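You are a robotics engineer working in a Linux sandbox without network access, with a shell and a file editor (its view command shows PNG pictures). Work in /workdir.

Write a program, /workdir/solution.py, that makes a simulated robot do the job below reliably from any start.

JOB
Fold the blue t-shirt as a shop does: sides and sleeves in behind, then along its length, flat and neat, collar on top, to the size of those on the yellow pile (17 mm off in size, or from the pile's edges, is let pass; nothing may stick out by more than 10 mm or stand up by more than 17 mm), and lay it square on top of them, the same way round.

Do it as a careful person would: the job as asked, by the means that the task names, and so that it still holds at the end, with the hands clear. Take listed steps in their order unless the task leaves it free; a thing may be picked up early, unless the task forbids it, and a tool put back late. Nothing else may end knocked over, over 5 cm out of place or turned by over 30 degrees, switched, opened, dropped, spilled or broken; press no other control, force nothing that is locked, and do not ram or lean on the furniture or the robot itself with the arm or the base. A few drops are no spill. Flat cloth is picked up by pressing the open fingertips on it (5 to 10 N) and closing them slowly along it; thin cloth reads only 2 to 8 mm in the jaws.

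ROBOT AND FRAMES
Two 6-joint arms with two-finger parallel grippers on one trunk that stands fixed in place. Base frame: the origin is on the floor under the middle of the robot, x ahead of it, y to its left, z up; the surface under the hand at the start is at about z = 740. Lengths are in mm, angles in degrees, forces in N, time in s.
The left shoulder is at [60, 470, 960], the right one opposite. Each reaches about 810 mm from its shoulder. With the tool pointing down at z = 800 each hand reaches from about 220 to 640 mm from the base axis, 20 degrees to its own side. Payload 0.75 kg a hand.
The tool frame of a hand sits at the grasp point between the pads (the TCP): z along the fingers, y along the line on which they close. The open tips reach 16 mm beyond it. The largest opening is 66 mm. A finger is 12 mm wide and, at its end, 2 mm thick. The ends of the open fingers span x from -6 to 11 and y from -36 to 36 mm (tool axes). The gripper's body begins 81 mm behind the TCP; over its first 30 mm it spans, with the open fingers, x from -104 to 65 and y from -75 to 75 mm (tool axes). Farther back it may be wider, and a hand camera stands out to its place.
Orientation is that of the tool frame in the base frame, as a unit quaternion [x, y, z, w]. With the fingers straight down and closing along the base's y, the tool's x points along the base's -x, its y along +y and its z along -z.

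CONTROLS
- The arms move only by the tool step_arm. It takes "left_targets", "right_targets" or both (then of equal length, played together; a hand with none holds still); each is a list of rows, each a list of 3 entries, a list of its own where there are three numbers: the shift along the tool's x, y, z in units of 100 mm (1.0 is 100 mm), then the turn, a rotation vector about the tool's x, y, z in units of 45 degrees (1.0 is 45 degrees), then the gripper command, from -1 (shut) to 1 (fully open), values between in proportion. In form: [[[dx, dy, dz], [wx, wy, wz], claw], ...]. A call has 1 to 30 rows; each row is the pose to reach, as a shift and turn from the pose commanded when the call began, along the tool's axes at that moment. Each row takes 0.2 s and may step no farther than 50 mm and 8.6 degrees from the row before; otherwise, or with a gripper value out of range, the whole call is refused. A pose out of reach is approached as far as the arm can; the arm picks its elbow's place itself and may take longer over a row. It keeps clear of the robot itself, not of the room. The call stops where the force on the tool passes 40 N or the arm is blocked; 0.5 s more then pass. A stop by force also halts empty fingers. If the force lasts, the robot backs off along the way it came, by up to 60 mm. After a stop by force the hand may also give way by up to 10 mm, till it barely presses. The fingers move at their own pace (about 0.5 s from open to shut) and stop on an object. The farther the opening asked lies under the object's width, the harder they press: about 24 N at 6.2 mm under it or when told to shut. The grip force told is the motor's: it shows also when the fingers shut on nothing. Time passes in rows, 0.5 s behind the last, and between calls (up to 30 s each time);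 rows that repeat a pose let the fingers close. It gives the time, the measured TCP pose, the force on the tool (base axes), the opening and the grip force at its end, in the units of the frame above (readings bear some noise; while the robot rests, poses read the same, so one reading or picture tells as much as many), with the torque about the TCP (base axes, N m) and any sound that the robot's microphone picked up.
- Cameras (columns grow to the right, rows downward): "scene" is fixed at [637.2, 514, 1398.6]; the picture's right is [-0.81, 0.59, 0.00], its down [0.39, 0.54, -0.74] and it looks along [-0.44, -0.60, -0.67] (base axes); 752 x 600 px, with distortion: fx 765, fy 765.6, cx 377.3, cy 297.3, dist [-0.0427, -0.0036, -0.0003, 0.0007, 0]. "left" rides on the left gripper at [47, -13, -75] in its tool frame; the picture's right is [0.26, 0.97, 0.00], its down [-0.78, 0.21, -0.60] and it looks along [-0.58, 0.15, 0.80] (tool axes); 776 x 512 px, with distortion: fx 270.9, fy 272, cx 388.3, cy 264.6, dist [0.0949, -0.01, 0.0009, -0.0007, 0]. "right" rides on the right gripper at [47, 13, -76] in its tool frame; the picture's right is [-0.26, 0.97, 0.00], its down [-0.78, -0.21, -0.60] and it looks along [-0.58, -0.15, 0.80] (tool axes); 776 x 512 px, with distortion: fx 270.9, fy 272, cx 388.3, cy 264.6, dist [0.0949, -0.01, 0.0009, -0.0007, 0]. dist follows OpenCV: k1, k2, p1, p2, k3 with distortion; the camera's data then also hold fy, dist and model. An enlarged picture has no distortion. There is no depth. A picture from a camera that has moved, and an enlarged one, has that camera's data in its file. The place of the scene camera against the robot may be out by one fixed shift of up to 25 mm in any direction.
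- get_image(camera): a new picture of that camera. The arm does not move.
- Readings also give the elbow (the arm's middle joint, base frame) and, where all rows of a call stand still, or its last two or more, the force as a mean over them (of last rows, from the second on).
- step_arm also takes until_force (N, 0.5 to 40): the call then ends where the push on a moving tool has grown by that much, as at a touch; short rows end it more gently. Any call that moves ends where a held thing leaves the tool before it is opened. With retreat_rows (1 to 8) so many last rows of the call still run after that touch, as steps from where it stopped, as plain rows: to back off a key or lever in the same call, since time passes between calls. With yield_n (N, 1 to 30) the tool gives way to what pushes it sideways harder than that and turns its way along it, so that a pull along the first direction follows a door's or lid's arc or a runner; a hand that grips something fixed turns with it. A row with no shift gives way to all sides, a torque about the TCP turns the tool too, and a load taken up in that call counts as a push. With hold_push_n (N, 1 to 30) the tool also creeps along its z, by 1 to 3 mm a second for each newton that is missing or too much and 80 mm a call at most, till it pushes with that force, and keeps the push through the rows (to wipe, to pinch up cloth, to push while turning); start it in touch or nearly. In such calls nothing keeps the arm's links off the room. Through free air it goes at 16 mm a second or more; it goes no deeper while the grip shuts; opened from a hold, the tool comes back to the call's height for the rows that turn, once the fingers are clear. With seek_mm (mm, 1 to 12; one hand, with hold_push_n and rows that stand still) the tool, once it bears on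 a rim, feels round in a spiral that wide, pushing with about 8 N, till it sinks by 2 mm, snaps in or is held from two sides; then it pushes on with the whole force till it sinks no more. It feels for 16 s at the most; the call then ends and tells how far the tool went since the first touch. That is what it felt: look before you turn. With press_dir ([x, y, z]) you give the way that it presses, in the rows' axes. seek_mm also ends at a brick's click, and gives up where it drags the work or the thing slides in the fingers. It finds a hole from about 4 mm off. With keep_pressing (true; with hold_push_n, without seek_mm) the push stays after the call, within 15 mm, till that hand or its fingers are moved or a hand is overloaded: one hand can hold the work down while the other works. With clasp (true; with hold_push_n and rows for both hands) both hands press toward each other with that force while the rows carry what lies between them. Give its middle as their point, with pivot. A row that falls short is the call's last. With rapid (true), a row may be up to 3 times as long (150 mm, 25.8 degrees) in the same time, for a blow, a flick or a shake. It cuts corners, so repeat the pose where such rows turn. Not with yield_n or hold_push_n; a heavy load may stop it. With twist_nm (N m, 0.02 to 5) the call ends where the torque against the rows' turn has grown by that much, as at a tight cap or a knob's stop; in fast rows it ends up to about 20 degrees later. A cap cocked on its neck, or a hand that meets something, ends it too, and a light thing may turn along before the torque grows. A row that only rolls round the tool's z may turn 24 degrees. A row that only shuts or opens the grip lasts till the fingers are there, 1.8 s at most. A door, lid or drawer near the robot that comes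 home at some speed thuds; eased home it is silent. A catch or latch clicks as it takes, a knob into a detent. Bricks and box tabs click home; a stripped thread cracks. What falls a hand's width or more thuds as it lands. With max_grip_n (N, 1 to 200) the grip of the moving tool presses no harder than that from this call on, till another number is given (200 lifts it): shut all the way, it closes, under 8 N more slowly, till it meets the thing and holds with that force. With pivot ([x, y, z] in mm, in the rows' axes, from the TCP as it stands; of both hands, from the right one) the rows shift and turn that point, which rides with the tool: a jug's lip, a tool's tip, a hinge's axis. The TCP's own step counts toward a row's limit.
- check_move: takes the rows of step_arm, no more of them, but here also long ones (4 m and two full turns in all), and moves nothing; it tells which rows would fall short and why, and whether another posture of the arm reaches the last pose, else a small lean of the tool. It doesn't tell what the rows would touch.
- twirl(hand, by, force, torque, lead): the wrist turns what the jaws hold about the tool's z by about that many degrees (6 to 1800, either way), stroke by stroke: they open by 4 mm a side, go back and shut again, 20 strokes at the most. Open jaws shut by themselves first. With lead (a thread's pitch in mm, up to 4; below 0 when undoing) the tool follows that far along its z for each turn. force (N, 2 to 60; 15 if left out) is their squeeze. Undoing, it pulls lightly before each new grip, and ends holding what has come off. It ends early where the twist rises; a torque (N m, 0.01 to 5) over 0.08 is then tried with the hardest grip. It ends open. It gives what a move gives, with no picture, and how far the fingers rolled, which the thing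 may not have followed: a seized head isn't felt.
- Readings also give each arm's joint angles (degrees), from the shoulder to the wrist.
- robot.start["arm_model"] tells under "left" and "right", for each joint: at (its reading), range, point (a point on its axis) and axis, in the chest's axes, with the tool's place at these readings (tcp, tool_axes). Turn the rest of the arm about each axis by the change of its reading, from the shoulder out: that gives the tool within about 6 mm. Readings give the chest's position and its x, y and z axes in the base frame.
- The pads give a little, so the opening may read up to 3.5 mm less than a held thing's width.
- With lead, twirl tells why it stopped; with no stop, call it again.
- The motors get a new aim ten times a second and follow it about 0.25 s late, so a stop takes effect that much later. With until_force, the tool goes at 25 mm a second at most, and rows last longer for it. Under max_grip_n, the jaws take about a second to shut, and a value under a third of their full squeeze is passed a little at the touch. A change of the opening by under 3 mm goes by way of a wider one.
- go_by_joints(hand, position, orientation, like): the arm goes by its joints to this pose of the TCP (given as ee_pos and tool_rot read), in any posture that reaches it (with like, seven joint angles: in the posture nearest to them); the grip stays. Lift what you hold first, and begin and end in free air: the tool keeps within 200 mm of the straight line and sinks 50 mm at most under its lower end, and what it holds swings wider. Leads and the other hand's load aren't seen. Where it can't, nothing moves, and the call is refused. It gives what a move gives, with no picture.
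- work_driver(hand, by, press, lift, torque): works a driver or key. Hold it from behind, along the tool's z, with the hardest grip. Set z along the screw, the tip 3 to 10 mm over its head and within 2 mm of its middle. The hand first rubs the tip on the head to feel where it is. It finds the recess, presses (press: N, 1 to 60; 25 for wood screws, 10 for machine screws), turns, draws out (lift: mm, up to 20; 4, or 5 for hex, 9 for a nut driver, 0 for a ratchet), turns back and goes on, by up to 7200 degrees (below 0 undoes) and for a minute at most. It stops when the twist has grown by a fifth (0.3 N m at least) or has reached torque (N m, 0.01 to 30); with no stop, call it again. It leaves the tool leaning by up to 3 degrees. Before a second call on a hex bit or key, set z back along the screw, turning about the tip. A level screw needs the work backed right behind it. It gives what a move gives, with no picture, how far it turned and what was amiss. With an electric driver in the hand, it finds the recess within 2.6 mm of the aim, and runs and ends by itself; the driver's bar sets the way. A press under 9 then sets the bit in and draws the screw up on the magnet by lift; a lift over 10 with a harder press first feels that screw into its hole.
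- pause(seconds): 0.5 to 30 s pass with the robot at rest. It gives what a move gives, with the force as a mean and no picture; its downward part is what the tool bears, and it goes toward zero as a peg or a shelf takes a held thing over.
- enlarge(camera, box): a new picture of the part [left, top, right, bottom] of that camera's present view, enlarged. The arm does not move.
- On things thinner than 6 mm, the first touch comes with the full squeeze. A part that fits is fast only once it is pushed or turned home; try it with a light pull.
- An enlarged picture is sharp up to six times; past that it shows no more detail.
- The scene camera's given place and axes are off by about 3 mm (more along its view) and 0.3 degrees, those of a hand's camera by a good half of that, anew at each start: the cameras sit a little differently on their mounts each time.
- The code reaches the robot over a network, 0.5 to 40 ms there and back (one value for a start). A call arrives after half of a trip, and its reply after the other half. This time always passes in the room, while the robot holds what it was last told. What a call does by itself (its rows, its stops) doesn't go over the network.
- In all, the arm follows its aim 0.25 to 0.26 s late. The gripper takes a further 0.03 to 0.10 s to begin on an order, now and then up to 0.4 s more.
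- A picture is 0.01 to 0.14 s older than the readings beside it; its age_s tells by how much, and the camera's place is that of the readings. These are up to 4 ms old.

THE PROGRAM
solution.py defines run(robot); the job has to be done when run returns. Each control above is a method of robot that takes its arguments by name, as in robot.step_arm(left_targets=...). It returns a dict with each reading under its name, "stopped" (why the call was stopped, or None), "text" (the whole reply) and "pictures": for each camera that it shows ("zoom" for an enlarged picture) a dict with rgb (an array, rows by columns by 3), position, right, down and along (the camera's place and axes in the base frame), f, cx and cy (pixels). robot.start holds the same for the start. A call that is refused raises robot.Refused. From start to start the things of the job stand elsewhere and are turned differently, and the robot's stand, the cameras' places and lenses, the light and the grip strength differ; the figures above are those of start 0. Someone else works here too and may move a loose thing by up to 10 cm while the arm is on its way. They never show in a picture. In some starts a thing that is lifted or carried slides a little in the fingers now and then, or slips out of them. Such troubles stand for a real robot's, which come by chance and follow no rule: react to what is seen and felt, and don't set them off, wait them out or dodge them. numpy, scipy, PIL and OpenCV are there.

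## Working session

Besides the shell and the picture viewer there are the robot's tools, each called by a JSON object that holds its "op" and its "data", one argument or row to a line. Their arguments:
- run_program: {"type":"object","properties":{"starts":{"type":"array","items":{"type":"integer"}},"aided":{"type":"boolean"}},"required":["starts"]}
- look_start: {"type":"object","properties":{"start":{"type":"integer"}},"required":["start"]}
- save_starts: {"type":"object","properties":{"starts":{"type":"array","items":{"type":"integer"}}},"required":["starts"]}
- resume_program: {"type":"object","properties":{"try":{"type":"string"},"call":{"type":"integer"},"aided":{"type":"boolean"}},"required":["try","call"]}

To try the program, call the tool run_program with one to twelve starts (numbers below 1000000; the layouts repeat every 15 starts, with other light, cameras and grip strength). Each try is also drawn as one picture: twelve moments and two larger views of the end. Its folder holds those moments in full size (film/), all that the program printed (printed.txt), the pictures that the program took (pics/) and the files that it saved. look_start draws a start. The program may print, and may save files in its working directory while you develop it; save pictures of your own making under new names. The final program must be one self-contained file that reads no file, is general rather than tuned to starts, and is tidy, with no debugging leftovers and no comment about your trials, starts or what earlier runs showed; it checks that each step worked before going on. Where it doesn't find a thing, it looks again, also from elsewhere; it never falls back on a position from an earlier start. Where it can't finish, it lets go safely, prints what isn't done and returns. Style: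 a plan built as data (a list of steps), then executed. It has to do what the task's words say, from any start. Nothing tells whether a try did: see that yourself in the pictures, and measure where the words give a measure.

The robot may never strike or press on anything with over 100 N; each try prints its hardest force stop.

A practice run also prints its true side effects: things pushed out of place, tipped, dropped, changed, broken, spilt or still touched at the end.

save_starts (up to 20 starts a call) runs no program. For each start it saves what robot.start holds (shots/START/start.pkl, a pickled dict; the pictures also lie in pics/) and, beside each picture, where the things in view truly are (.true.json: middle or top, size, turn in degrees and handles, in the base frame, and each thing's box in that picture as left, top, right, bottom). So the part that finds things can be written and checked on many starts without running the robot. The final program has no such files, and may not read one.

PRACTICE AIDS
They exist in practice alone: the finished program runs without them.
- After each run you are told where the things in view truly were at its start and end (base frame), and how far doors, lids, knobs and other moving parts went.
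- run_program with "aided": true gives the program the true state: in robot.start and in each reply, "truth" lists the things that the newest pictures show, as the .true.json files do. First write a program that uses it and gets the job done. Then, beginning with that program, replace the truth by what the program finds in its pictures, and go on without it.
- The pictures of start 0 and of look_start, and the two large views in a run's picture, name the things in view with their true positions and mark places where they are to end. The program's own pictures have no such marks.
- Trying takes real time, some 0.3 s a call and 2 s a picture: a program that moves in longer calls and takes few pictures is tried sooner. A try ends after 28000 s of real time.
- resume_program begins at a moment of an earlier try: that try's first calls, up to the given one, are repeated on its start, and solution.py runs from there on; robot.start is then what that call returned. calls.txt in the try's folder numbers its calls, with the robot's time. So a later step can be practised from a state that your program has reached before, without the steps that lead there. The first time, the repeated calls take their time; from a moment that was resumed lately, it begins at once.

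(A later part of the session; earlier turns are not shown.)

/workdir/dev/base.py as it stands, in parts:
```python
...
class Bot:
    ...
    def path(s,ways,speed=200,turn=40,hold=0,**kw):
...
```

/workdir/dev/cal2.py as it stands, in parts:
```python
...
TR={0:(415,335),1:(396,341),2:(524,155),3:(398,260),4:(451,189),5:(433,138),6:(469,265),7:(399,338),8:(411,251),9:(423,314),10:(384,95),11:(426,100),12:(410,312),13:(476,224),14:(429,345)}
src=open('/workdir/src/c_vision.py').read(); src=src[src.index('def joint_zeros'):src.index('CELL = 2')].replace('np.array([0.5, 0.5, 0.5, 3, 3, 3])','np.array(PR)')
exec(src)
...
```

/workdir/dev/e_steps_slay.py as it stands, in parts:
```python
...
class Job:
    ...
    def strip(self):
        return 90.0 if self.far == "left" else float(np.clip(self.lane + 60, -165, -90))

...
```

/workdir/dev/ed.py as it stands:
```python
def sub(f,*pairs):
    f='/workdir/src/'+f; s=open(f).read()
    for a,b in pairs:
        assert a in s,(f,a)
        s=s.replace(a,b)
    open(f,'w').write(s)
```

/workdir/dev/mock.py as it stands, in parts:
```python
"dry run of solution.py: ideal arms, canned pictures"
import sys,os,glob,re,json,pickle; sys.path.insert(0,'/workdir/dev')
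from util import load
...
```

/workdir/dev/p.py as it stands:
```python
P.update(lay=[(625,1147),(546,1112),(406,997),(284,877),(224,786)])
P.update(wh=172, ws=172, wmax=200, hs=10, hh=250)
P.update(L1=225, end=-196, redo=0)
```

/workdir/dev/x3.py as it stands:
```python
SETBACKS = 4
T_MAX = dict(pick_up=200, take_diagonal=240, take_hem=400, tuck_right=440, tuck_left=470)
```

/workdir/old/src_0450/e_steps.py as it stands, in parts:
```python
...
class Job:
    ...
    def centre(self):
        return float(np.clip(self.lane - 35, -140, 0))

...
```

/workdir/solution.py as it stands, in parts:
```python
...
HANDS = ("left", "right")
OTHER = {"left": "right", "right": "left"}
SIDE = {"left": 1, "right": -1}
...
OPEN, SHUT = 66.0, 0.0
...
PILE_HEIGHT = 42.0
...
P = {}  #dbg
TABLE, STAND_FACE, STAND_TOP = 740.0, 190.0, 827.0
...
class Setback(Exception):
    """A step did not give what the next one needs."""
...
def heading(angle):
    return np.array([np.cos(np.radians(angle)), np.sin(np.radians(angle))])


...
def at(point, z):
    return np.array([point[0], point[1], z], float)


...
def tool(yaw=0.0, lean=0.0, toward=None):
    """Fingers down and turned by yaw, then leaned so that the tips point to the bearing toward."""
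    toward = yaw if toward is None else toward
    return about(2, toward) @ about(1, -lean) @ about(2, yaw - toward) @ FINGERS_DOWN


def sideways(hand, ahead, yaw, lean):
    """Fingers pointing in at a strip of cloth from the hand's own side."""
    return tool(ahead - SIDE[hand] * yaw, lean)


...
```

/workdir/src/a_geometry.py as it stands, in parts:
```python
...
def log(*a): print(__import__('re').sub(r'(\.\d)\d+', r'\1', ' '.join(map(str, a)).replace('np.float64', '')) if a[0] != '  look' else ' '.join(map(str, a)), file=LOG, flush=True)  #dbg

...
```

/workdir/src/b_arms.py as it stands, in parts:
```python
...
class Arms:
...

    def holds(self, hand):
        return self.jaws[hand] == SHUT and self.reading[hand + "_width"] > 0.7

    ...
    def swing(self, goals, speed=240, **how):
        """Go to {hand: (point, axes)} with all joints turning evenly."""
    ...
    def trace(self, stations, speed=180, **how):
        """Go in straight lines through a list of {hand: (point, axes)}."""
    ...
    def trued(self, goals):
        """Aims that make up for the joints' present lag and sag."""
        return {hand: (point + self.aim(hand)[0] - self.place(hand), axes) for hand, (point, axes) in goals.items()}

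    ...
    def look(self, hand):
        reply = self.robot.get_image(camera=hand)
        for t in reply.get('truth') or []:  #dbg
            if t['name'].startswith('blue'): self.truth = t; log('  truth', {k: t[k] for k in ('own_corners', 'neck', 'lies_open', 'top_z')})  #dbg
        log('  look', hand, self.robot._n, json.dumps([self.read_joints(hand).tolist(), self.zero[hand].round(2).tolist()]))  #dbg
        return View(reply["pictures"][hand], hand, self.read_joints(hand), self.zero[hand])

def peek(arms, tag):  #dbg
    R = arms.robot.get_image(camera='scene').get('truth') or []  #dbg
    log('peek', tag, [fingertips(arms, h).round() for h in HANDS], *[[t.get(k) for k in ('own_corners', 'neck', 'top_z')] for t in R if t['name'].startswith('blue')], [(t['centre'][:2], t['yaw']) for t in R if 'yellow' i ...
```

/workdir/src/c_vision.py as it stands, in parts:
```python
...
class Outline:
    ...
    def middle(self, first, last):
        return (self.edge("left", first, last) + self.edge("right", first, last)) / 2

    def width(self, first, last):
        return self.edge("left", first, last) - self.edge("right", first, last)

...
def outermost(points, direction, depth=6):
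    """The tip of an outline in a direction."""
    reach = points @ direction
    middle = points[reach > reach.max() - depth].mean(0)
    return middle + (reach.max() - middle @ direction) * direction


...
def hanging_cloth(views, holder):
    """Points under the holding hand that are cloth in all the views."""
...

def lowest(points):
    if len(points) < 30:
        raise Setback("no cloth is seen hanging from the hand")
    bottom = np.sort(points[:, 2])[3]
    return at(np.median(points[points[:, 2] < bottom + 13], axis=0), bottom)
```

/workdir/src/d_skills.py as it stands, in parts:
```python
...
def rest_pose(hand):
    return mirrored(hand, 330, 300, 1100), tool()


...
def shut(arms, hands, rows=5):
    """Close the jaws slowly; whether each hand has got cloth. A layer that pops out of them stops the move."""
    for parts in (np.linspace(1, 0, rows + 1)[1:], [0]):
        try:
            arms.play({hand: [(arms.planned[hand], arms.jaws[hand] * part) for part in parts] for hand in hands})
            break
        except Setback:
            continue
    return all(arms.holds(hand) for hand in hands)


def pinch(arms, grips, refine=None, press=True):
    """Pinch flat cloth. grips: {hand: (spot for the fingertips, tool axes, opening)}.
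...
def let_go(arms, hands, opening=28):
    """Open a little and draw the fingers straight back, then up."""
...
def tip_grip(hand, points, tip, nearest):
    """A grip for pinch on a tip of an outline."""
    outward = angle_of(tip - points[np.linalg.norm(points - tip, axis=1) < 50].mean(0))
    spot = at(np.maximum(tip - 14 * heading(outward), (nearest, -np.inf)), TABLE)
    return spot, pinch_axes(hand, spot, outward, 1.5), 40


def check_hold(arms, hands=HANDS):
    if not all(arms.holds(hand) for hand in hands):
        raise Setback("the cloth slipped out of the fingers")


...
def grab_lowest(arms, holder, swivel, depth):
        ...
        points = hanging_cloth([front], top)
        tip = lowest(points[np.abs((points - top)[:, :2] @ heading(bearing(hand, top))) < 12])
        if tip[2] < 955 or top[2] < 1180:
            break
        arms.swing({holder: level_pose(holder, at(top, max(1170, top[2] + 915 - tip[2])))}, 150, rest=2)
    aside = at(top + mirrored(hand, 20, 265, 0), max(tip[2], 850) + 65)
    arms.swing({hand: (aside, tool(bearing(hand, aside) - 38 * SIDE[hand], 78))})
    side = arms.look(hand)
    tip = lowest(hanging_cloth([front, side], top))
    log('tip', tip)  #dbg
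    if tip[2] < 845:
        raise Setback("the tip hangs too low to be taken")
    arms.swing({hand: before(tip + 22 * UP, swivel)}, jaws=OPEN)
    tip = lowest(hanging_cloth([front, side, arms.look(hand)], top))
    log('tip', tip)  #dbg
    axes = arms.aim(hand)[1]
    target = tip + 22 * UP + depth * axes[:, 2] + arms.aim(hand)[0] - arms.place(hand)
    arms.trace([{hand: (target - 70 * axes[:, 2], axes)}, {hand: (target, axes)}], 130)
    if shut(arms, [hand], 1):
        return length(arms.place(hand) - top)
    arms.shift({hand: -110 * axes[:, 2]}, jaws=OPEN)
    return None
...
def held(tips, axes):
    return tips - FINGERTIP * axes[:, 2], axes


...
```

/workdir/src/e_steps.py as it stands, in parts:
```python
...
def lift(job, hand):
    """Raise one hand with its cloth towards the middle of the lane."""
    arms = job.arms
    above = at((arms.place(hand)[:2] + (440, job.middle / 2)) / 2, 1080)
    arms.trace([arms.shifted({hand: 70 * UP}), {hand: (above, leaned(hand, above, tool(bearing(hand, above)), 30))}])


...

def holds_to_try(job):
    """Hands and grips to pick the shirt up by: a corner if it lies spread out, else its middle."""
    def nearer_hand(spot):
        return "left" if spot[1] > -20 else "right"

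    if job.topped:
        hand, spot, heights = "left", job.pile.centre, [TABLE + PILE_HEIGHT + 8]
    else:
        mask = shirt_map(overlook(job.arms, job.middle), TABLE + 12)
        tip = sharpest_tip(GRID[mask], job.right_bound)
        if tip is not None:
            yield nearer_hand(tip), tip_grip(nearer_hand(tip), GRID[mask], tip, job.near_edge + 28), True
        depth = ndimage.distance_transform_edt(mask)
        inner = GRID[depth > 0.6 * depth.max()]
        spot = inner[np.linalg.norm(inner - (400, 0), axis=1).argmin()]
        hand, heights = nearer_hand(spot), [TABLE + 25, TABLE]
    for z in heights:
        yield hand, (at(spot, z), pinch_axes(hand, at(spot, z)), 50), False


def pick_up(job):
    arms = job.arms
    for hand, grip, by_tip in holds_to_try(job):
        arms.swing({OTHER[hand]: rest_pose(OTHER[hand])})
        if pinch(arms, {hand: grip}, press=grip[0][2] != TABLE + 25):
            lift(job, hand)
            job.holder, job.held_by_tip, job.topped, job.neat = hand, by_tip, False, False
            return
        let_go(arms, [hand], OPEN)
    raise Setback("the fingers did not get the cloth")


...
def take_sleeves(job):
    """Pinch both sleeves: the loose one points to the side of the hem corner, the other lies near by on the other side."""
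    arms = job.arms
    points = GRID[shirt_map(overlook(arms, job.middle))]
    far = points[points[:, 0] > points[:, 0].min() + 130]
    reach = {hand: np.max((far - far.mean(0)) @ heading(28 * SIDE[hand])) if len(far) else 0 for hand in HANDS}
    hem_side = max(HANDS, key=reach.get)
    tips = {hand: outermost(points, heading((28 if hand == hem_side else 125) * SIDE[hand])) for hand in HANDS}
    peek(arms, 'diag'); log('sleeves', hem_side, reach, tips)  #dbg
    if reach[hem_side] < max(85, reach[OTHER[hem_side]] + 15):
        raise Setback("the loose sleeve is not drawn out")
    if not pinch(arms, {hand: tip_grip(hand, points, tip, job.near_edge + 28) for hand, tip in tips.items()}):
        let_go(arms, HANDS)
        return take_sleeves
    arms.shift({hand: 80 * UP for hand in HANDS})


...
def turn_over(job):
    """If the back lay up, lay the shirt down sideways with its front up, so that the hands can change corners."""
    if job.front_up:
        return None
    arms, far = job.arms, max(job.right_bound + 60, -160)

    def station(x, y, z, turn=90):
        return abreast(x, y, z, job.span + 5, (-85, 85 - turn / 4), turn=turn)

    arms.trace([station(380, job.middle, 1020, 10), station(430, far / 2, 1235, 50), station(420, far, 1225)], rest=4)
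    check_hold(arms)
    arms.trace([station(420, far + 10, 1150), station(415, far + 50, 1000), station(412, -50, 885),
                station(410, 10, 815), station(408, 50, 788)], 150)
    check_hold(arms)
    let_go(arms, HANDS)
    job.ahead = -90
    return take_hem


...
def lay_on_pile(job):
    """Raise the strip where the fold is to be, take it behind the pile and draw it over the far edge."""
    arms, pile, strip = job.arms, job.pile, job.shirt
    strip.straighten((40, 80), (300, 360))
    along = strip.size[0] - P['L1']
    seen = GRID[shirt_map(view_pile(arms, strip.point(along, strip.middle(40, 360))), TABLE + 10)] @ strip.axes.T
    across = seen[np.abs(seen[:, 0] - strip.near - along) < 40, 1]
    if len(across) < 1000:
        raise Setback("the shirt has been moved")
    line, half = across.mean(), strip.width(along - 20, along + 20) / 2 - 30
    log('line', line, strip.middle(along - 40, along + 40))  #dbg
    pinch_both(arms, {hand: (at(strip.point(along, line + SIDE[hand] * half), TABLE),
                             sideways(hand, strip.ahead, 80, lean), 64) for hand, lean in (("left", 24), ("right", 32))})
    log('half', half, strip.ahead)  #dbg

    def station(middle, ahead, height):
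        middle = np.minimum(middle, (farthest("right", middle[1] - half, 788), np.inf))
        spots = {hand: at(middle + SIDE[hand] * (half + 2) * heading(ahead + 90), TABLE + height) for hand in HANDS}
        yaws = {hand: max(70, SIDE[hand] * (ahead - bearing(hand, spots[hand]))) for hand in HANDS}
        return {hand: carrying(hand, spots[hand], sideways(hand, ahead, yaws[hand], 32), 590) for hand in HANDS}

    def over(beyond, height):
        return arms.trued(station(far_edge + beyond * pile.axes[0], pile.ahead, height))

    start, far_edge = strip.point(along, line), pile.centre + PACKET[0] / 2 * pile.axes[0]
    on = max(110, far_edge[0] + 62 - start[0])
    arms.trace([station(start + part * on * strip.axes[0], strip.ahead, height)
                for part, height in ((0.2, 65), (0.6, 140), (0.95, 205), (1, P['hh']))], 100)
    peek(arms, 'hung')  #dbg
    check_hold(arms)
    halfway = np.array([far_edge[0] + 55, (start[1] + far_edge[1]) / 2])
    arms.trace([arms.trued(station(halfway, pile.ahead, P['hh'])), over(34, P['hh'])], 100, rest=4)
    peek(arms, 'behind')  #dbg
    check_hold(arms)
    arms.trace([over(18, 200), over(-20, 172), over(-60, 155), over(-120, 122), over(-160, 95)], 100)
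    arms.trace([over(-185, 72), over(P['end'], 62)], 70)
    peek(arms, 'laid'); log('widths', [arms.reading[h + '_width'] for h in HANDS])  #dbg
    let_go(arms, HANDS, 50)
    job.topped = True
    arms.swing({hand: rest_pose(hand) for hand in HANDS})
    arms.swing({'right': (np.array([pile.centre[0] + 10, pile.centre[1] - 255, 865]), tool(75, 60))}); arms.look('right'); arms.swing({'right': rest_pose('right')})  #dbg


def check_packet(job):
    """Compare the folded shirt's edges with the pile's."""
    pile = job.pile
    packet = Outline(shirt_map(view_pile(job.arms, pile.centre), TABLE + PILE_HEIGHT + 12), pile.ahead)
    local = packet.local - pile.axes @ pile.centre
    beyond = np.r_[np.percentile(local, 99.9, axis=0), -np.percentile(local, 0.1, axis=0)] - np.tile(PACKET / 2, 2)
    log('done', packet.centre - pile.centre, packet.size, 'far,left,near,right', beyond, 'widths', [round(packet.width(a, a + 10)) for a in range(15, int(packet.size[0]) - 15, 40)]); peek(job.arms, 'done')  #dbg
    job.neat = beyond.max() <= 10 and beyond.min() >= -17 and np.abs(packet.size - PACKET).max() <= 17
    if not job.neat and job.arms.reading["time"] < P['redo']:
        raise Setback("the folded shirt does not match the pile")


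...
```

View /workdir/view/a.png

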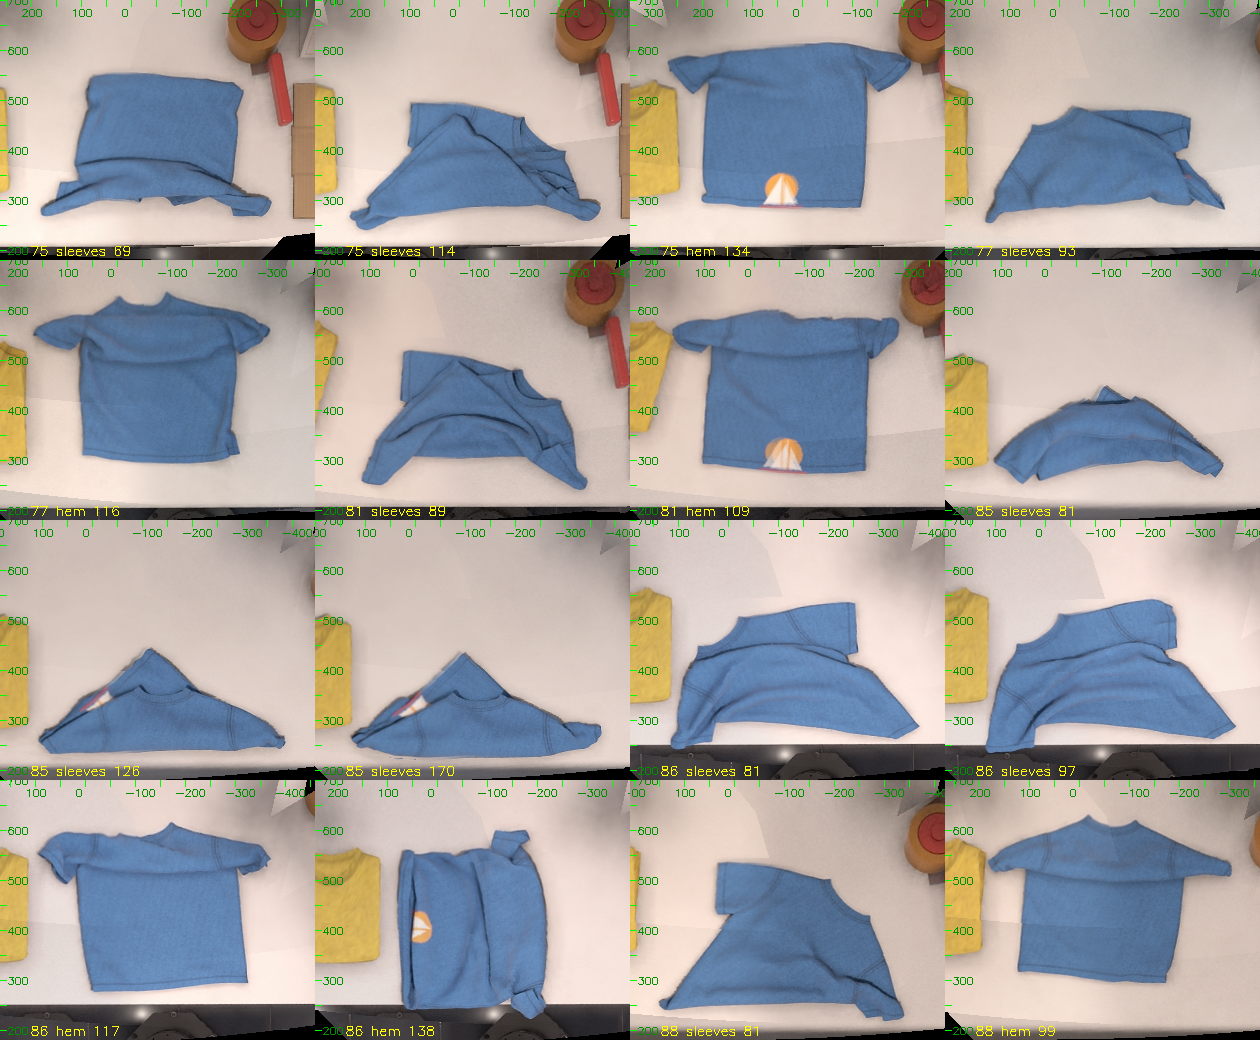

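```bash
cd /workdir && cat dev/cl.sh; awk '/===== take_hem/{f=1} f' runs/107_start77/log.txt | grep -v '  look\|  truth' | cut -c1-210 | head -62
```

```text
#!/bin/bash
sed 's/array//g; s/\.0\b//g; s/\.,/,/g; s/\.\]/]/g; s/  */ /g; s/(\[/[/g; s/\])/]/g; s/, /,/g' | cut -c1-${1:-200}
===== take_hem call 110 t 164.3
  t=166.6 r=565 #111 l [ 385.  130. 1180.] err [  6.7  -3.1 -14.7] rot 2 w 63.9 F [5.1, -4.7, 4.7] q [-48.  13.  51.   5.  94. -28.]
  t=166.6 r=565 #111 r [ 385. -246. 1180.] err [  5.7   0.  -13.8] rot 2 w 64.2 F [0.5, -0.2, -2.3] q [ 36.   5.  60.  -3. 105.  15.]
  t=168.3 r=568 #114 l [ 290.  130. 1180.] err [  7.   -4.8 -11.9] rot 2 w 63.9 F [3.9, -4.4, 3.0] q [-56.  11.  53.  -0. 109. -36.]
  t=168.3 r=568 #114 r [ 290. -246. 1180.] err [ 4.5  2.1 -8.2] rot 1 w 64.2 F [3.4, 2.8, 3.2] q [ 44.  -3.  70.   0. 113.  24.]
peek spread [array([ 298.,  124., 1152.]), array([ 294., -244., 1156.])] [[[312.0, -227.0, 745.0], [313.0, 63.0, 742.0], [556.0, 168.0, 746.0], [568.0, -283.0, 756.0]], [614.0, -51.0, 744.0], 781.0] [([401.0, 2
hem {'left': array([312.1,  68.1]), 'right': array([ 312.9, -236.7])} 304.8 0.1 print 0.0
  t=171.6 r=573 #118 l [328.  55. 831.] err [-0.7  3.4 -4.8] rot 1 w 63.9 F [1.1, -1.1, 2.0] q [-57.  36.  80.   0.  63.  33.]
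  t=171.6 r=573 #118 r [ 329. -224.  831.] err [-1.7  0.4 -2.1] rot 1 w 64.2 F [0.5, 0.1, 1.6] q [ 42.  16. 116.   0.  48. -48.]
  t=172.5 r=574 #119 l [328.  55. 796.] err [-0.1  2.8 -3. ] rot 1 w 63.9 F [0.7, -1.6, 1.5] q [-57.  40.  82.   0.  59.  33.]
  t=172.5 r=574 #119 r [ 329. -224.  796.] err [-1.7  0.7 -2.2] rot 1 w 64.2 F [0.9, 1.3, 1.8] q [ 42.  21. 117.  -0.  42. -48.]
closer left [-2.1  0.9]
closer right [ 1.8 -7.8]
  t=173.9 r=577 #122 l [326.  53. 814.] err [ -4.5  10.2 -20.9] rot 3 w 29.8 F [0.5, 0.7, -3.0] q [-57.  38.  81.   0.  61.  32.]
  t=173.9 r=577 #122 r [ 332. -232.  813.] err [-4.1 -3.  -9.9] rot 1 w 30.4 F [2.4, 2.2, -2.1] q [ 41.  18. 117.  -0.  45. -49.]
  t=175.4 r=580 #123 l [326.  53. 763.] err [-0.5  3.5 -4. ] rot 1 w 29.8 F [-0.3, 0.2, 2.3] q [-57.  44.  82.   0.  55.  32.]
  t=175.4 r=580 #123 r [ 332. -232.  762.] err [-2.9 -0.9 -2.8] rot 1 w 30.4 F [-1.1, 0.3, 1.3] q [ 41.  26. 118.  -0.  36. -49.]
  t=176.2 r=585 #124 l [326.  53. 759.] err [0.2 2.3 0. ] rot 1 w 29.8 F [0.9, -0.4, 8.9] q [-57.  44.  82.  -0.  54.  32.]
  t=176.2 r=585 #124 r [ 332. -232.  758.] err [-1.7 -0.6 -0.1] rot 1 w 30.4 F [-1.6, -1.9, 7.9] q [ 41.  26. 118.  -0.  36. -49.]
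  t=177.5 r=590 #125 r [ 332. -232.  754.] err [-0.8 -0.1  3.9] rot 1 w 29.4 F [-2.4, -2.2, 15.8] q [ 41.  27. 118.  -0.  35. -49.]
pinch miss {'left': array([ 0.4, -0.1,  2.6]), 'right': array([ 1. , -0.7,  2.1])}
  t=180.3 r=606 #126 l [326.  53. 759.] err [0.3 1.6 0. ] rot 0 w 3.4 F [0.9, 0.5, 8.1] q [-57.  44.  82.  -0.  54.  32.]
  t=180.3 r=606 #126 r [ 332. -232.  754.] err [1.  1.8 4.1] rot 1 w 1.9 F [-2.5, -1.6, 13.9] q [ 41.  27. 118.  -0.  35. -49.]
widths [3.4, 1.9]
  t=181.8 r=617 #127 l [326.  53. 829.] err [ -3.6   9.  -21.1] rot 3 w 3.4 F [-0.3, 0.5, -3.4] q [-57.  37.  80.  -0.  63.  32.]
  t=181.8 r=617 #127 r [ 332. -232.  824.] err [ -7.7  -5.3 -12.5] rot 2 w 1.9 F [-0.4, 1.1, -2.9] q [ 41.  17. 117.  -0.  47. -49.]
===== turn_over call 127 t 181.8
  t=187.8 r=649 #128 l [ 275. -160. 1225.] err [  4.2  -1.4 -18.4] rot 3 w 2.8 F [-2.0, 5.6, -2.0] q [-71.  28.  43.   0.  39. -76.]
  t=187.8 r=649 #128 r [ 565. -160. 1225.] err [ -0.1   4.2 -13.9] rot 1 w 0.3 F [-3.2, -2.3, -2.4] q [  32.   19.   47.    0.   59. -121.]
SETBACK the cloth slipped out of the fingers
peek setback [array([ 284., -175., 1200.]), array([ 576., -149., 1202.])] [[[567.0, -156.0, 1198.0], [286.0, -177.0, 1195.0], [258.0, -208.0, 865.0], [604.0, -168.0, 876.0]], [432.0, -158.0, 799.0], 1213.0] []
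  t=190.3 r=665 #130 r [ 565. -160. 1225.] err [  0.4   3.8 -12.9] rot 1 w 66.0 F [3.9, 1.5, 3.1] q [  32.   19.   47.    0.   59. -121.]
  t=195.6 r=690 #131 r [ 330. -300. 1100.] err [ 3.8 -1.1 -7. ] rot 1 w 66.0 F [3.7, 2.2, 2.8] q [32. -7. 91.  0. 97. 32.]
  t=199.2 r=709 #132 l [ 360. -100. 1080.] err [ -1.2  -4.1 -26.5] rot 3 w 2.8 F [3.8, -10.0, 2.7] q [-62.  31.  51.  -0.  53.   0.]
===== take_diagonal call 132 t 199.2
  t=203.2 r=729 #133 l [ 420.   20. 1390.] err [ -0.1 -43.2 -65.3] rot 9 w 2.5 F [4.9, -13.2, -5.8] q [-51.  13.  43.  -0.  38.   0.]
  t=203.2 r=729 #133 r [ 400. -290. 1020.] err [1.1 8.9 9.2] rot 3 w 66.0 F [5.0, 5.5, 8.4] q [ 28. -20. 146.   0. -15.   0.]
  t=205.1 r=737 #134 r [ 333. -131.  939.] err [13.7 -4.2 20.3] rot 5 w 65.7 F [4.2, -0.1, 16.2] q [ 51.  10. 145.   0. -55.   0.]
  t=207.2 r=748 #136 r [ 442. -287.  915.] err [-4.6 27.7 28.4] rot 6 w 66.0 F [-2.6, 13.4, 27.0] q [  2.  20. 133. -70. -67.  26.]
tip [531.7  40.4 839.6]
SETBACK the tip hangs too low to be taken
peek setback [array([ 421.,  -42., 1311.]), array([ 444., -244.,  941.])] [[[405.0, -228.0, 977.0], [421.0, -53.0, 1279.0], [428.0, 14.0, 964.0], [495.0, -120.0, 806.0]], [352.0, -3.0, 884.0], 1315.0] []
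  t=208.5 r=757 #139 r [ 442. -287.  915.] err [-4.9 27.3 27.7] rot 6 w 66.0 F [-1.6, 14.0, 25.7] q [  2.  20. 133. -70. -67.  26.]
  t=212.7 r=777 #140 r [ 330. -300. 1100.] err [ 2.5  2.1 -5.9] rot 1 w 66.0 F [2.5, 3.4, 2.3] q [32. -7. 91.  0. 97. 32.]
  t=216.4 r=793 #141 l [ 430.  -26. 1080.] err [ 2.   0.9 -7. ] rot 1 w 1.9 F [-1.0, 2.7, 0.4] q [-53.  29.  52.   0.  61.   0.]
===== take_diagonal call 141 t 216.4
  t=220.4 r=809 #142 l [ 420.   20. 1390.] err [  6.  -33.5 -57. ] rot 8 w 1.9 F [0.8, -5.1, -10.7] q [-51.  13.  43.  -0.  38.   0.]
  t=220.4 r=809 #142 r [ 400. -290. 1020.] err [1.1 6.4 7. ] rot 2 w 66.0 F [3.3, 5.2, 7.8] q [ 28. -20. 146.   0. -15.   0.]
  t=222.5 r=818 #143 r [ 340. -121.  939.] err [ 9.3 -0.9 15.4] rot 4 w 65.7 F [2.6, 1.2, 15.3] q [ 51.  11. 142.   0. -54.   0.]
  t=224.5 r=829 #145 r [ 444. -279.  915.] err [-2.  25.  28.7] rot 6 w 66.0 F [-1.5, 13.5, 26.7] q [  3.  20. 132. -70. -66.  27.]
tip [537.9  56.5 828.5]
SETBACK the tip hangs too low to be taken
peek setback [array([ 422.,  -39., 1314.]), array([ 448., -239.,  942.])] [[[410.0, -222.0, 978.0], [422.0, -50.0, 1282.0], [448.0, 9.0, 960.0], [505.0, -89.0, 804.0]], [385.0, 28.0, 884.0], 1317.0] []
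  t=225.9 r=836 #148 r [ 444. -279.  915.] err [-2.  24.6 28. ] rot 6 w 66.0 F [-1.3, 13.3, 25.7] q [  3.  20. 132. -70. -66.  27.]
  t=230.0 r=854 #149 r [ 330. -300. 1100.] err [ 2.2  5.2 -5.5] rot 1 w 66.0 F [2.1, 3.3, 2.4] q [32. -7. 91.  0. 97. 32.]
  t=233.6 r=869 #150 l [ 431.  -25. 1080.] err [  2.8   2.  -10.2] rot 2 w 1.9 F [-2.9, 4.3, -1.0] q [-53.  29.  52.   0.  61.   0.]
===== take_diagonal call 150 t 233.6
  t=237.6 r=886 #151 l [ 420.   20. 1390.] err [  4.1 -31.4 -56.1] rot 7 w 1.9 F [0.8, -6.1, -9.2] q [-51.  13.  43.  -0.  38.   0.]
  t=237.6 r=886 #151 r [ 400. -290. 1020.] err [0.4 6.3 6.5] rot 2 w 66.0 F [4.4, 4.8, 7.3] q [ 28. -20. 146.   0. -15.   0.]
  t=239.5 r=895 #152 r [ 338. -119.  939.] err [12.5 -4.3 15.9] rot 4 w 65.7 F [2.6, 0.5, 13.6] q [ 52.  11. 142.   0. -54.   0.]
  t=241.6 r=906 #154 r [ 443. -276.  915.] err [-3.1 24.6 27.4] rot 6 w 66.0 F [-2.1, 13.4, 26.0] q [  3.  20. 132. -70. -66.  27.]
tip [537.4  62.6 829.4]
```

```bash
cd /workdir && awk '/===== turn_over/{f=1} f' runs/107_start86/log.txt | grep -v '  look\|  truth' | cut -c1-200 | head -52; echo; awk '/===== turn_over/{f=1} f' runs/107_start88/log.txt | grep -v '  look\|  truth' | grep -v '^  t=' | cut -c1-220 | head -32
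```

```text
===== turn_over call 128 t 181.7
  t=187.7 r=698 #129 l [ 277. -160. 1225.] err [  6.6  -1.  -17.3] rot 3 w 2.6 F [-2.1, 9.8, -4.7] q [-71.  28.  43.   0.  39. -76.]
  t=187.7 r=698 #129 r [ 563. -160. 1225.] err [  1.6   2.7 -13.8] rot 1 w 2.6 F [-6.4, -3.5, -5.9] q [  32.   19.   48.    0.   59. -121.]
  t=192.2 r=724 #130 l [265.  50. 788.] err [ -5.4   2.1 -15.6] rot 2 w 2.6 F [3.1, -6.1, -3.0] q [-64.  36.  90.   0.  54. -69.]
  t=192.2 r=724 #130 r [551.  50. 788.] err [ -4.1  -7.4 -15.7] rot 1 w 2.6 F [-7.1, -6.7, 1.8] q [  47.   63.   50.    0.   21. -106.]
  t=193.4 r=730 #131 l [265.  50. 790.] err [ -6.2   3.7 -16.8] rot 3 w 27.7 F [0.6, -3.7, -2.8] q [-64.  36.  90.  -0.  54. -69.]
  t=193.4 r=730 #131 r [551.  50. 790.] err [ -4.1  -6.6 -17.3] rot 1 w 27.7 F [-6.5, -6.1, 1.7] q [  47.   63.   50.   -0.   22. -106.]
  t=195.1 r=735 #132 l [265.  50. 900.] err [ -6.    5.1 -20.1] rot 3 w 27.7 F [-0.8, -0.8, -2.8] q [-64.  26.  84.   0.  70. -69.]
  t=195.1 r=735 #132 r [516.  13. 879.] err [ -1.8  -4.4 -28.5] rot 2 w 27.7 F [5.8, 5.4, -1.8] q [  47.   43.   71.   -0.   20. -106.]
===== take_hem call 132 t 195.1
  t=200.0 r=739 #133 l [ 385.  130. 1180.] err [  1.   -6.8 -19.6] rot 3 w 63.7 F [-0.1, -0.2, -2.8] q [-48.  13.  51.   5.  94. -28.]
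  t=200.0 r=739 #133 r [ 385. -290. 1180.] err [  3.3   3.5 -14.4] rot 3 w 63.7 F [0.7, -0.1, -3.0] q [ 30.   0.  67.  -2. 103.   9.]
  t=201.6 r=742 #136 l [ 290.  130. 1180.] err [  7.7  -3.5 -12.8] rot 2 w 63.7 F [4.7, -5.7, 5.5] q [-56.  11.  53.  -0. 109. -36.]
  t=201.6 r=742 #136 r [ 290. -290. 1180.] err [ 4.3  0.6 -5.6] rot 1 w 63.7 F [3.0, 2.3, 2.0] q [ 38.  -9.  76.   0. 112.  18.]
peek spread [array([ 299.,  125., 1151.]), array([ 294., -290., 1158.])] [[[553.0, 50.0, 757.0], [259.0, 59.0, 755.0], [250.0, -183.0, 697.0], [607.0, -161.0, 741.0]], [410.0, -153.0, 746.0], 779.0] [
hem {'left': array([554.8,  67. ]), 'right': array([245. ,  63.5])} 309.8 -89.3 print 916.0
  t=204.3 r=748 #140 l [533.  51. 828.] err [-38.1   4.3  83.1] rot 7 w 63.7 F [0.7, -0.8, 0.9] q [-50.  51.  60.  36.  50. -70.]
  t=204.3 r=748 #140 r [272.  48. 831.] err [ 47.3 -77.  114.7] rot 6 w 63.7 F [-4.2, -5.8, -1.2] q [68. 50. 54.  0. 76. 67.]
STOP None ['right hand out of reach, approached as far as the arm can: row 10 (row 10: the arm would meet the other arm; short by 25.0 mm and 1.0 degrees)']
take_aim refused right
  t=208.0 r=753 #145 l [533.  51. 828.] err [ -2.9   1.7 -10.1] rot 2 w 63.7 F [-0.5, 0.3, 1.2] q [-50.  51.  60.  36.  50. -70.]
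  t=208.0 r=753 #145 r [272.  48. 831.] err [-4.  -4.4 -9.9] rot 1 w 63.7 F [-2.6, -6.1, 1.3] q [68. 50. 54.  0. 76. 67.]
  t=208.9 r=754 #146 l [533.  51. 793.] err [-3.   0.4 -7. ] rot 2 w 63.7 F [0.6, -0.2, 2.3] q [-50.  55.  61.  39.  47. -73.]
  t=208.9 r=754 #146 r [272.  48. 796.] err [-2.5 -1.2 -5.9] rot 0 w 63.7 F [-0.5, 1.1, 1.1] q [68. 53. 56. -0. 71. 67.]
closer left [31. -0.]
closer right [-7.3  1.7]
  t=209.9 r=759 #149 l [567.  50. 815.] err [ -6.2   3.3 -13.8] rot 2 w 30.4 F [-6.6, 6.8, 1.7] q [-47.  59.  49.  34.  52. -64.]
  t=209.9 r=759 #149 r [275.  50. 817.] err [ -5.6  -7.5 -21.5] rot 2 w 29.4 F [-1.2, -2.9, -1.4] q [68. 52. 53.  0. 75. 67.]
  t=211.5 r=764 #150 l [567.  50. 764.] err [-4.9  0.9 -4.8] rot 2 w 30.0 F [-10.6, 8.5, 8.0] q [-47.  64.  48.  36.  48. -68.]
  t=211.5 r=764 #150 r [275.  50. 766.] err [-3.3 -1.2 -6.8] rot 0 w 29.4 F [0.7, 1.0, 1.9] q [68. 57. 55. -0. 69. 67.]
  t=212.3 r=767 #151 r [275.  50. 762.] err [-3.  -1.3 -5.7] rot 0 w 29.4 F [-0.8, -1.5, 3.6] q [68. 57. 55.  0. 68. 67.]
  t=213.0 r=771 #152 r [275.  50. 758.] err [-2.8 -0.7 -1.7] rot 0 w 29.4 F [-0.7, -1.4, 6.8] q [68. 57. 55.  0. 68. 67.]
  t=213.7 r=776 #153 r [275.  50. 754.] err [-1.5 -0.   2.2] rot 1 w 29.4 F [-3.0, -3.4, 10.7] q [68. 58. 55.  0. 67. 67.]
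pinch miss {'left': array([-1.9, -0.2,  5.6]), 'right': array([1.1, 1.2, 0.1])}
  t=222.8 r=826 #154 l [567.  50. 764.] err [-5.2 -3.4 -5.4] rot 1 w 1.0 F [-5.4, 3.2, 5.8] q [-47.  64.  48.  36.  48. -68.]
  t=222.8 r=826 #154 r [275.  50. 754.] err [-0.8  2.7  2.2] rot 1 w 3.0 F [-1.2, -2.2, 9.8] q [68. 58. 55.  0. 67. 67.]
widths [1.0, 3.0]
  t=224.5 r=836 #155 l [567.  50. 834.] err [ -8.4   3.1 -33.8] rot 4 w 1.0 F [0.9, -2.2, -2.7] q [-47.  57.  48.  33.  54. -63.]
  t=224.5 r=836 #155 r [275.  50. 824.] err [ -5.3  -9.4 -26.8] rot 3 w 3.0 F [1.0, 1.7, -3.1] q [68. 52. 53.  0. 75. 67.]
===== turn_over call 155 t 224.5
===== lay_flat call 155 t 224.5
  t=230.5 r=870 #156 l [ 660.  132. 1230.] err [  0.5  -6.6 -16.6] rot 2 w 0.7 F [-3.5, 1.2, -1.7] q [ -29.   32.   39.   -0.   33. -114.]
  t=230.5 r=870 #156 r [ 660. -176. 1230.] err [  0.8   4.7 -15.9] rot 2 w 2.6 F [-8.2, -4.0, -4.8] q [ 26.  30.  39.  -0.  41. -59.]
peek hang [array([ 674.,  117., 1209.]), array([ 674., -164., 1208.])] [[[658.0, 117.0, 1216.0], [664.0, -188.0, 1207.0], [701.0, -193.0, 888.0], [626.0, 133.0, 880.0]], [656.0, -66.0, 824.0], 1231.0]
  t=236.1 r=897 #158 l [254. 132. 786.] err [ 2.2  2.9 -2.1] rot 1 w 0.7 F [1.7, -1.4, 0.6] q [ -60.   26.  111.    0.   43. -145.]
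  t=236.1 r=897 #158 r [ 254. -176.  786.] err [ 0.4 -1.3 -0.3] rot 0 w 2.6 F [0.8, 1.0, 1.9] q [ 57.  21. 120.   0.  39. -28.]
SETBACK the cloth slipped out of the fingers
peek setback [array([256., 135., 768.]), array([ 254., -177.,  770.])] [[[257.0, 129.0, 784.0], [247.0, -192.0, 784.0], [564.0, -232.0, 753.0], [548.0, 104.0, 746.0]], [630.0, -75.0, 742.0], 797.0] [(
  t=237.6 r=906 #160 l [254. 132. 786.] err [ 1.1  3.4 -3.4] rot 1 w 66.0 F [-0.2, -0.9, 0.9] q [ -60.   26.  111.   -0.   43. -145.]
  t=239.6 r=916 #161 l [255. 135. 932.] err [ -1.8   5.1 -14.9] rot 3 w 66.0 F [0.4, 0.8, -2.6] q [ -60.   10.  102.   -0.   68. -145.]
  t=242.9 r=936 #162 l [ 330.  300. 1100.] err [ -0.9  -2.2 -13.5] rot 3 w 66.0 F [0.2, -0.6, -2.7] q [-32.  -7.  91.   0.  97. -32.]
  t=245.6 r=949 #163 r [ 346. -119. 1080.] err [ -1.3   0.9 -16.4] rot 2 w 2.6 F [-0.1, -0.9, -3.1] q [51. -1. 93. -0. 58.  0.]

===== turn_over call 113 t 161.1
===== take_hem call 117 t 174.5
peek spread [array([ 296.,  125., 1151.]), array([ 296., -239., 1156.])] [[[547.0, 69.0, 748.0], [265.0, 82.0, 760.0], [254.0, -170.0, 744.0], [614.0, -161.0, 762.0]], [439.0, -165.0, 750.0], 782.0] []
hem {'left': array([548.3,  71.8]), 'right': array([258.8,  77. ])} 289.4 -91.0 print 1080.0
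closer left [9.1 6. ]
closer right [-0.6 14.6]
pinch miss {'left': array([ 0.5, -0.8,  5.5]), 'right': array([0.4, 3.2, 7.3])}
widths [3.9, 4.8]
===== turn_over call 133 t 197.2
===== lay_flat call 133 t 197.2
peek hang [array([ 645.,  125., 1205.]), array([ 642., -135., 1206.])] [[[652.0, 115.0, 1191.0], [643.0, -135.0, 1194.0], [680.0, -166.0, 861.0], [668.0, 140.0, 843.0]], [617.0, -27.0, 787.0], 1209.0] []
===== check_flat call 138 t 211.5
peek flat [array([ 293.,  165., 1151.]), array([ 296., -172., 1154.])] [[[210.0, 144.0, 750.0], [210.0, -149.0, 752.0], [558.0, -176.0, 755.0], [567.0, 149.0, 763.0]], [617.0, -21.0, 742.0], 768.0] [([463.0, 289.0], -88.
flat 189.0 [434. 396.] collar -23.9 1260.0 left [138, 138, 137, 136, 134, 149, 167, 133] right [-158, -164, -166, -168, -168, -189, -211, -165]
===== tuck_right call 145 t 217.1
tuck [ 590. -102.  740.] [ 214.  -102.5  740. ] 60.0
pinch miss {'right': array([2.3, 0.6, 8.2]), 'left': array([-0.3, -1.7,  8.3])}
SETBACK the fingers did not get the cloth
peek setback [array([221., -97., 843.]), array([ 557., -109.,  825.])] [[[207.0, 139.0, 750.0], [206.0, -153.0, 747.0], [556.0, -171.0, 754.0], [570.0, 146.0, 763.0]], [619.0, -26.0, 742.0], 766.0] [([463.0, 289.0], -88.
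===== check_flat call 160 t 241.2
peek flat [array([ 293.,  165., 1152.]), array([ 297., -172., 1155.])] [[[207.0, 139.0, 750.0], [206.0, -153.0, 747.0], [556.0, -171.0, 754.0], [570.0, 146.0, 763.0]], [619.0, -26.0, 742.0], 766.0] [([463.0, 289.0], -88.
flat 187.0 [438. 384.] collar -29.9 1280.0 left [134, 134, 133, 131, 130, 143, 161, 145] right [-160, -166, -168, -168, -170, -187, -205, -169]
===== tuck_right call 167 t 244.5
tuck [ 590. -108.  740.] [ 212.  -104.5  740. ] 60.0
pinch miss {'right': array([-0.4, -1.4,  7.1]), 'left': array([ 0.6, -1.3,  7.4])}
widths [1.9, 2.9]
peek up [array([207.,  15., 822.]), array([593.,  29., 873.])] [[[209.0, 132.0, 749.0], [205.0, 4.0, 779.0], [546.0, -34.0, 747.0], [571.0, 142.0, 763.0]], [617.0, 34.0, 799.0], 887.0] [([463.0, 289.0], -88.0)]
===== check_right call 181 t 270.4
peek flat [array([ 294.,  163., 1152.]), array([ 296., -173., 1154.])] [[[216.0, 128.0, 749.0], [203.0, -61.0, 742.0], [544.0, -48.0, 741.0], [573.0, 140.0, 763.0]], [627.0, -33.0, 742.0], 769.0] [([463.0, 289.0], -88.0)
flat 195.0 [436. 290.] collar -37.9 924.0 left [122, 123, 122, 120, 118, 135, 155, 125] right [-98, -102, -106, -114, -116, -119, -122, -124]
bulge 6.2
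===== tuck_left call 188 t 273.7
```

```bash
cd /workdir && python3 - <<'E'
import glob,re,collections
# widths just before a miss
for r in sorted(glob.glob('runs/10[1-7]*')):
    L=open(r+'/log.txt').read().splitlines(); o=[]
    for i,l in enumerate(L):
        m=re.search(r' w (-?[\d.]+) F',l)
        if m and float(m.group(1))<1.3: o.append(l.split()[3]+m.group(1))
    if o: print(r,' '.join(o[:24]))
E
grep -n "grip" runs/107_start77/calls.txt | head -3; sed -n 125,131p runs/107_start77/calls.txt | cut -c1-250
```

```text
runs/101_start34 l1.0 l1.1 l1.1 l1.0 l1.1 l1.0 l1.0
runs/101_start38 r0.0
runs/101_start42 r0.0 r0.0 r0.0 r0.0
runs/102_start42 r0.0 r0.0
runs/105_start45 r0.0 r0.0 l0.0
runs/105_start47 l0.0 l0.0 l0.2 l0.0 l0.0 l0.0
runs/105_start48 l0.0
runs/105_start50 l0.0 l0.0 l0.0
runs/105_start56 l1.2 l1.2
runs/105_start58 l1.2 l1.2 l1.2 l1.0
runs/106_start60 r0.0 r0.4 r0.8 r0.8 r0.8 l0.0 r0.8 r0.8 r0.8 r0.4
runs/106_start63 l0.0
runs/106_start65 r1.0 r1.0 r1.0 r1.0 r1.0 r1.0
runs/106_start71 r0.1
runs/107_start77 r0.3
runs/107_start81 l0.6 l0.6
runs/107_start86 l0.0 l1.0 l1.0 l0.7 l0.7
runs/107_start88 l0.0
125 180.3 s step_arm
126 181.8 s step_arm
127 187.8 s step_arm
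128 187.8 s get_image
129 190.3 s step_arm
130 195.6 s step_arm
131 199.2 s step_arm
```

```bash
cd /workdir && cp -r src old/src_1235 && cat > /tmp/e3.py <<'E'
import sys; sys.path.insert(0,'/workdir/dev')
from ed import sub
sub('b_arms.py',('''    def holds(self, hand):
        return self.jaws[hand] == SHUT and self.reading[hand + "_width"] > 0.7''','''    def holds(self, hand, least=0.25):
        return self.jaws[hand] == SHUT and self.reading[hand + "_width"] > least'''))
sub('d_skills.py',("    return all(arms.holds(hand) for hand in hands)\n\n\ndef pinch(","    return all(arms.holds(hand, 0.7) for hand in hands)\n\n\ndef pinch("),
('''    tip = lowest(hanging_cloth([front, side], top))
    log('tip', tip)  #dbg
    if tip[2] < 845:
        raise Setback("the tip hangs too low to be taken")
''','''    tip = lowest(hanging_cloth([front, side], top), 845)
    log('tip', tip)  #dbg
'''),
("lowest(hanging_cloth([front, side, arms.look(hand)], top))","lowest(hanging_cloth([front, side, arms.look(hand)], top), 845)"))
sub('c_vision.py',('''def lowest(points):
    if len(points) < 30:''','''def lowest(points, floor=TABLE):
    points = points[points[:, 2] >= floor]
    if len(points) < 30:'''))
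sub('e_steps.py',('''def holds_to_try(job):
    """Hands and grips to pick the shirt up by: a corner if it lies spread out, else its middle."""
    def nearer_hand(spot):
        return "left" if spot[1] > -20 else "right"

''','''def nearer_hand(spot):
    return "left" if spot[1] > -20 else "right"


def holds_to_try(job):
    """Hands and grips to pick the shirt up by: a corner if it lies spread out, else its middle."""
'''),
('''def pick_up(job):
    arms = job.arms
    for hand, grip, by_tip in holds_to_try(job):
        arms.swing({OTHER[hand]: rest_pose(OTHER[hand])})
        if pinch(arms, {hand: grip}, press=grip[0][2] != TABLE + 25):
            lift(job, hand)
            job.holder, job.held_by_tip, job.topped, job.neat = hand, by_tip, False, False
            return
        let_go(arms, [hand], OPEN)
    raise Setback("the fingers did not get the cloth")
''','''def take_hold(job, hand, grip, by_tip):
    job.arms.swing({OTHER[hand]: rest_pose(OTHER[hand])})
    if not pinch(job.arms, {hand: grip}, press=grip[0][2] != TABLE + 25):
        let_go(job.arms, [hand], OPEN)
        return False
    lift(job, hand)
    job.holder, job.held_by_tip, job.topped, job.neat = hand, by_tip, False, False
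    return True


def pick_up(job):
    if not any(take_hold(job, *hold) for hold in holds_to_try(job)):
        raise Setback("the fingers did not get the cloth")
'''),
('''    """Pinch both sleeves: the loose one points to the side of the hem corner, the other lies near by on the other side."""''',
'''    """Pinch both sleeves: the loose one points to the side of the hem corner, the other lies near by on the other side.

    A broad, even outline was held by both sleeves; a narrow one by three corners, with the fourth as its far tip.
    """'''),
('''    tips = {hand: outermost(points, heading((28 if hand == hem_side else 125) * SIDE[hand])) for hand in HANDS}
    peek(arms, 'diag'); log('sleeves', hem_side, reach, tips)  #dbg
    if reach[hem_side] < max(85, reach[OTHER[hem_side]] + 15):
        raise Setback("the loose sleeve is not drawn out")
''','''    even = reach[hem_side] < reach[OTHER[hem_side]] + 15
    tips = {hand: outermost(points, heading((28 if hand == hem_side and not even else 125) * SIDE[hand])) for hand in HANDS}
    peek(arms, 'diag'); log('sleeves', hem_side, reach, tips)  #dbg
    if reach[hem_side] < (110 if even else 85):
        tip = outermost(points, heading(0))
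        if take_hold(job, nearer_hand(tip), tip_grip(nearer_hand(tip), points, tip, job.near_edge + 28), True):
            return take_diagonal
        raise Setback("the loose sleeve is not drawn out")
'''),
('''    arms.trace([station(420, far + 10, 1150), station(415, far + 50, 1000), station(412, -50, 885),
                station(410, 10, 815), station(408, 50, 788)], 150)
    check_hold(arms)
''','''    arms.trace([station(420, far + 10, 1150), station(418, far, 1000), station(415, -110, 925), station(412, -35, 850),
                station(410, 25, 805), station(408, 68, 788)], 150)
    check_hold(arms)
'''),
("strip.width(along - 20, along + 20) / 2 - 30","strip.width(along - 20, along + 20) / 2 - P['inset']"),
('''sideways(hand, strip.ahead, 80, lean), 64) for hand, lean in (("left", 24), ("right", 32))})''','''sideways(hand, strip.ahead, 80, lean), P['open']) for hand, lean in zip(HANDS, P['lean0'])})'''),
("(half + 2) * heading","(half + P['spread']) * heading"),
("sideways(hand, ahead, yaws[hand], 32), 590)","sideways(hand, ahead, yaws[hand], P['lean1']), 590)"),
("    arms.swing({'right': (np.array([pile.centre[0] + 10, pile.centre[1] - 255, 865]), tool(75, 60))}); arms.look('right'); arms.swing({'right': rest_pose('right')})  #dbg\n",""),
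("    peek(arms, 'hung')  #dbg\n",""),
("    arms.swing({hand: rest_pose(hand) for hand in HANDS})\n\n\ndef check_packet","    arms.swing({'right': rest_pose('right')})\n\n\ndef check_packet"),
('''def check_packet(job):
    """Compare the folded shirt's edges with the pile's."""
    pile = job.pile
''','''def pat_sides(job, along):
    """Press the shirt's sides in to the pile's edges with the fingertips of both hands."""
    arms, pile = job.arms, job.pile

    def station(apart, height):
        return {hand: held(at(pile.centre + (along, SIDE[hand] * apart) @ pile.axes, TABLE + PILE_HEIGHT + height),
                           sideways(hand, pile.ahead, 88, P['patlean'])) for hand in HANDS}

    arms.swing(station(150, 70), jaws=P['patopen'])
    arms.trace([station(135, 15)], 120)
    arms.trace([arms.trued(station(125, P['patz']))], 80)
    arms.trace([arms.trued(station(P['pat'], P['patz']))], 40, rest=1)
    peek(arms, 'pat')  #dbg
    arms.trace([station(125, 20), station(150, 90)], 100)
    arms.swing({"right": rest_pose("right")})


def check_packet(job):
    """Compare the folded shirt's edges with the pile's."""
    pile = job.pile
'''),
('''    if not job.neat and job.arms.reading["time"] < P['redo']:''','''    if P['pats']:
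        pat_sides(job, P['pats'].pop(0))
        return check_packet
    if not job.neat and job.arms.reading["time"] < P['redo']:'''),
)
E
python3 /tmp/e3.py; cat >> dev/p.py <<'E'
P.update(inset=30, open=64, lean0=(24,32), lean1=32, spread=2, pats=[], patlean=22, patopen=60, patz=2, pat=82)
E
python3 build.py dev/p.py dev/x3.py; echo "P.update(pats=[75], inset=45)" >> solution.py; python3 dev/mock.py | tail -22
cat > dev/v.py <<'E'
import os
VARIANTS = [dict(inset=46, pats=[75]), dict(inset=46, lean1=50, open=48), dict(inset=30, lean1=55, spread=-4, pats=[75])]
try:
    _k = len(open('/tmp/variant_count').read()); open('/tmp/variant_count', 'a').write('x')
except OSError:
    _k = int(time.time() * 1000)
P.update(VARIANTS[_k % len(VARIANTS)]); log('variant', _k, VARIANTS[_k % len(VARIANTS)]); print('variant', _k)
STOP_AT = ['put_pile_back']
E
: > /tmp/variant_count; chmod 666 /tmp/variant_count; python3 dev/resume.py 107_start75 230 - dev/p.py dev/v.py
```

```text
flat 199.0 [444. 202.] collar -41.9 1060.0 left [74, 80, 81, 80, 80, 78, 82, 80] right [-116, -102, -104, -102, -100, -96, -92, -88]
bulge 0 0
===== draw_pile_near call 99 t 207.4
pile (array([394. , 284.8]), 0.0, array([220., 182.]))
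pushed left [ 0.  -0.5 -0.9] 66.0 [394. 285. 753.] [394. 285.]
pile (array([394., 189.]), -12.3, array([220.6, 182.3]))
===== lay_on_pile call 110 t 231.9
line -22.3 -22.0
pinch miss {'left': array([-0., -0.,  4.]), 'right': array([-0., -0.,  4.])}
widths [5, 5]
half 46.0 1.5
widths [5, 5]
===== check_packet call 124 t 262.1
done [4.5 1.2] [244.1 216.2] far,left,near,right [ 7.  14.3  1.2 10.5] widths [84, 185, 193, 200, 205, 96]
===== check_packet call 132 t 280.9
done [4.5 1.2] [244.1 216.2] far,left,near,right [ 7.  14.3  1.2 10.5] widths [84, 185, 193, 200, 205, 96]
===== put_pile_back call 134 t 286.1
pushed left [ 0.   0.2 -1. ] 66.0 [394.  164.8 753. ] [394.  164.8]
pile (array([394. , 260.8]), -12.2, array([209.1, 178.4]))
===== end call 142 t 304.7
Not done: the folded shirt lies on the pile, but does not match its edges.
304.7999999999999 142
resume 107_start75 call ['227', '228', '229'] lay_on_pile
```

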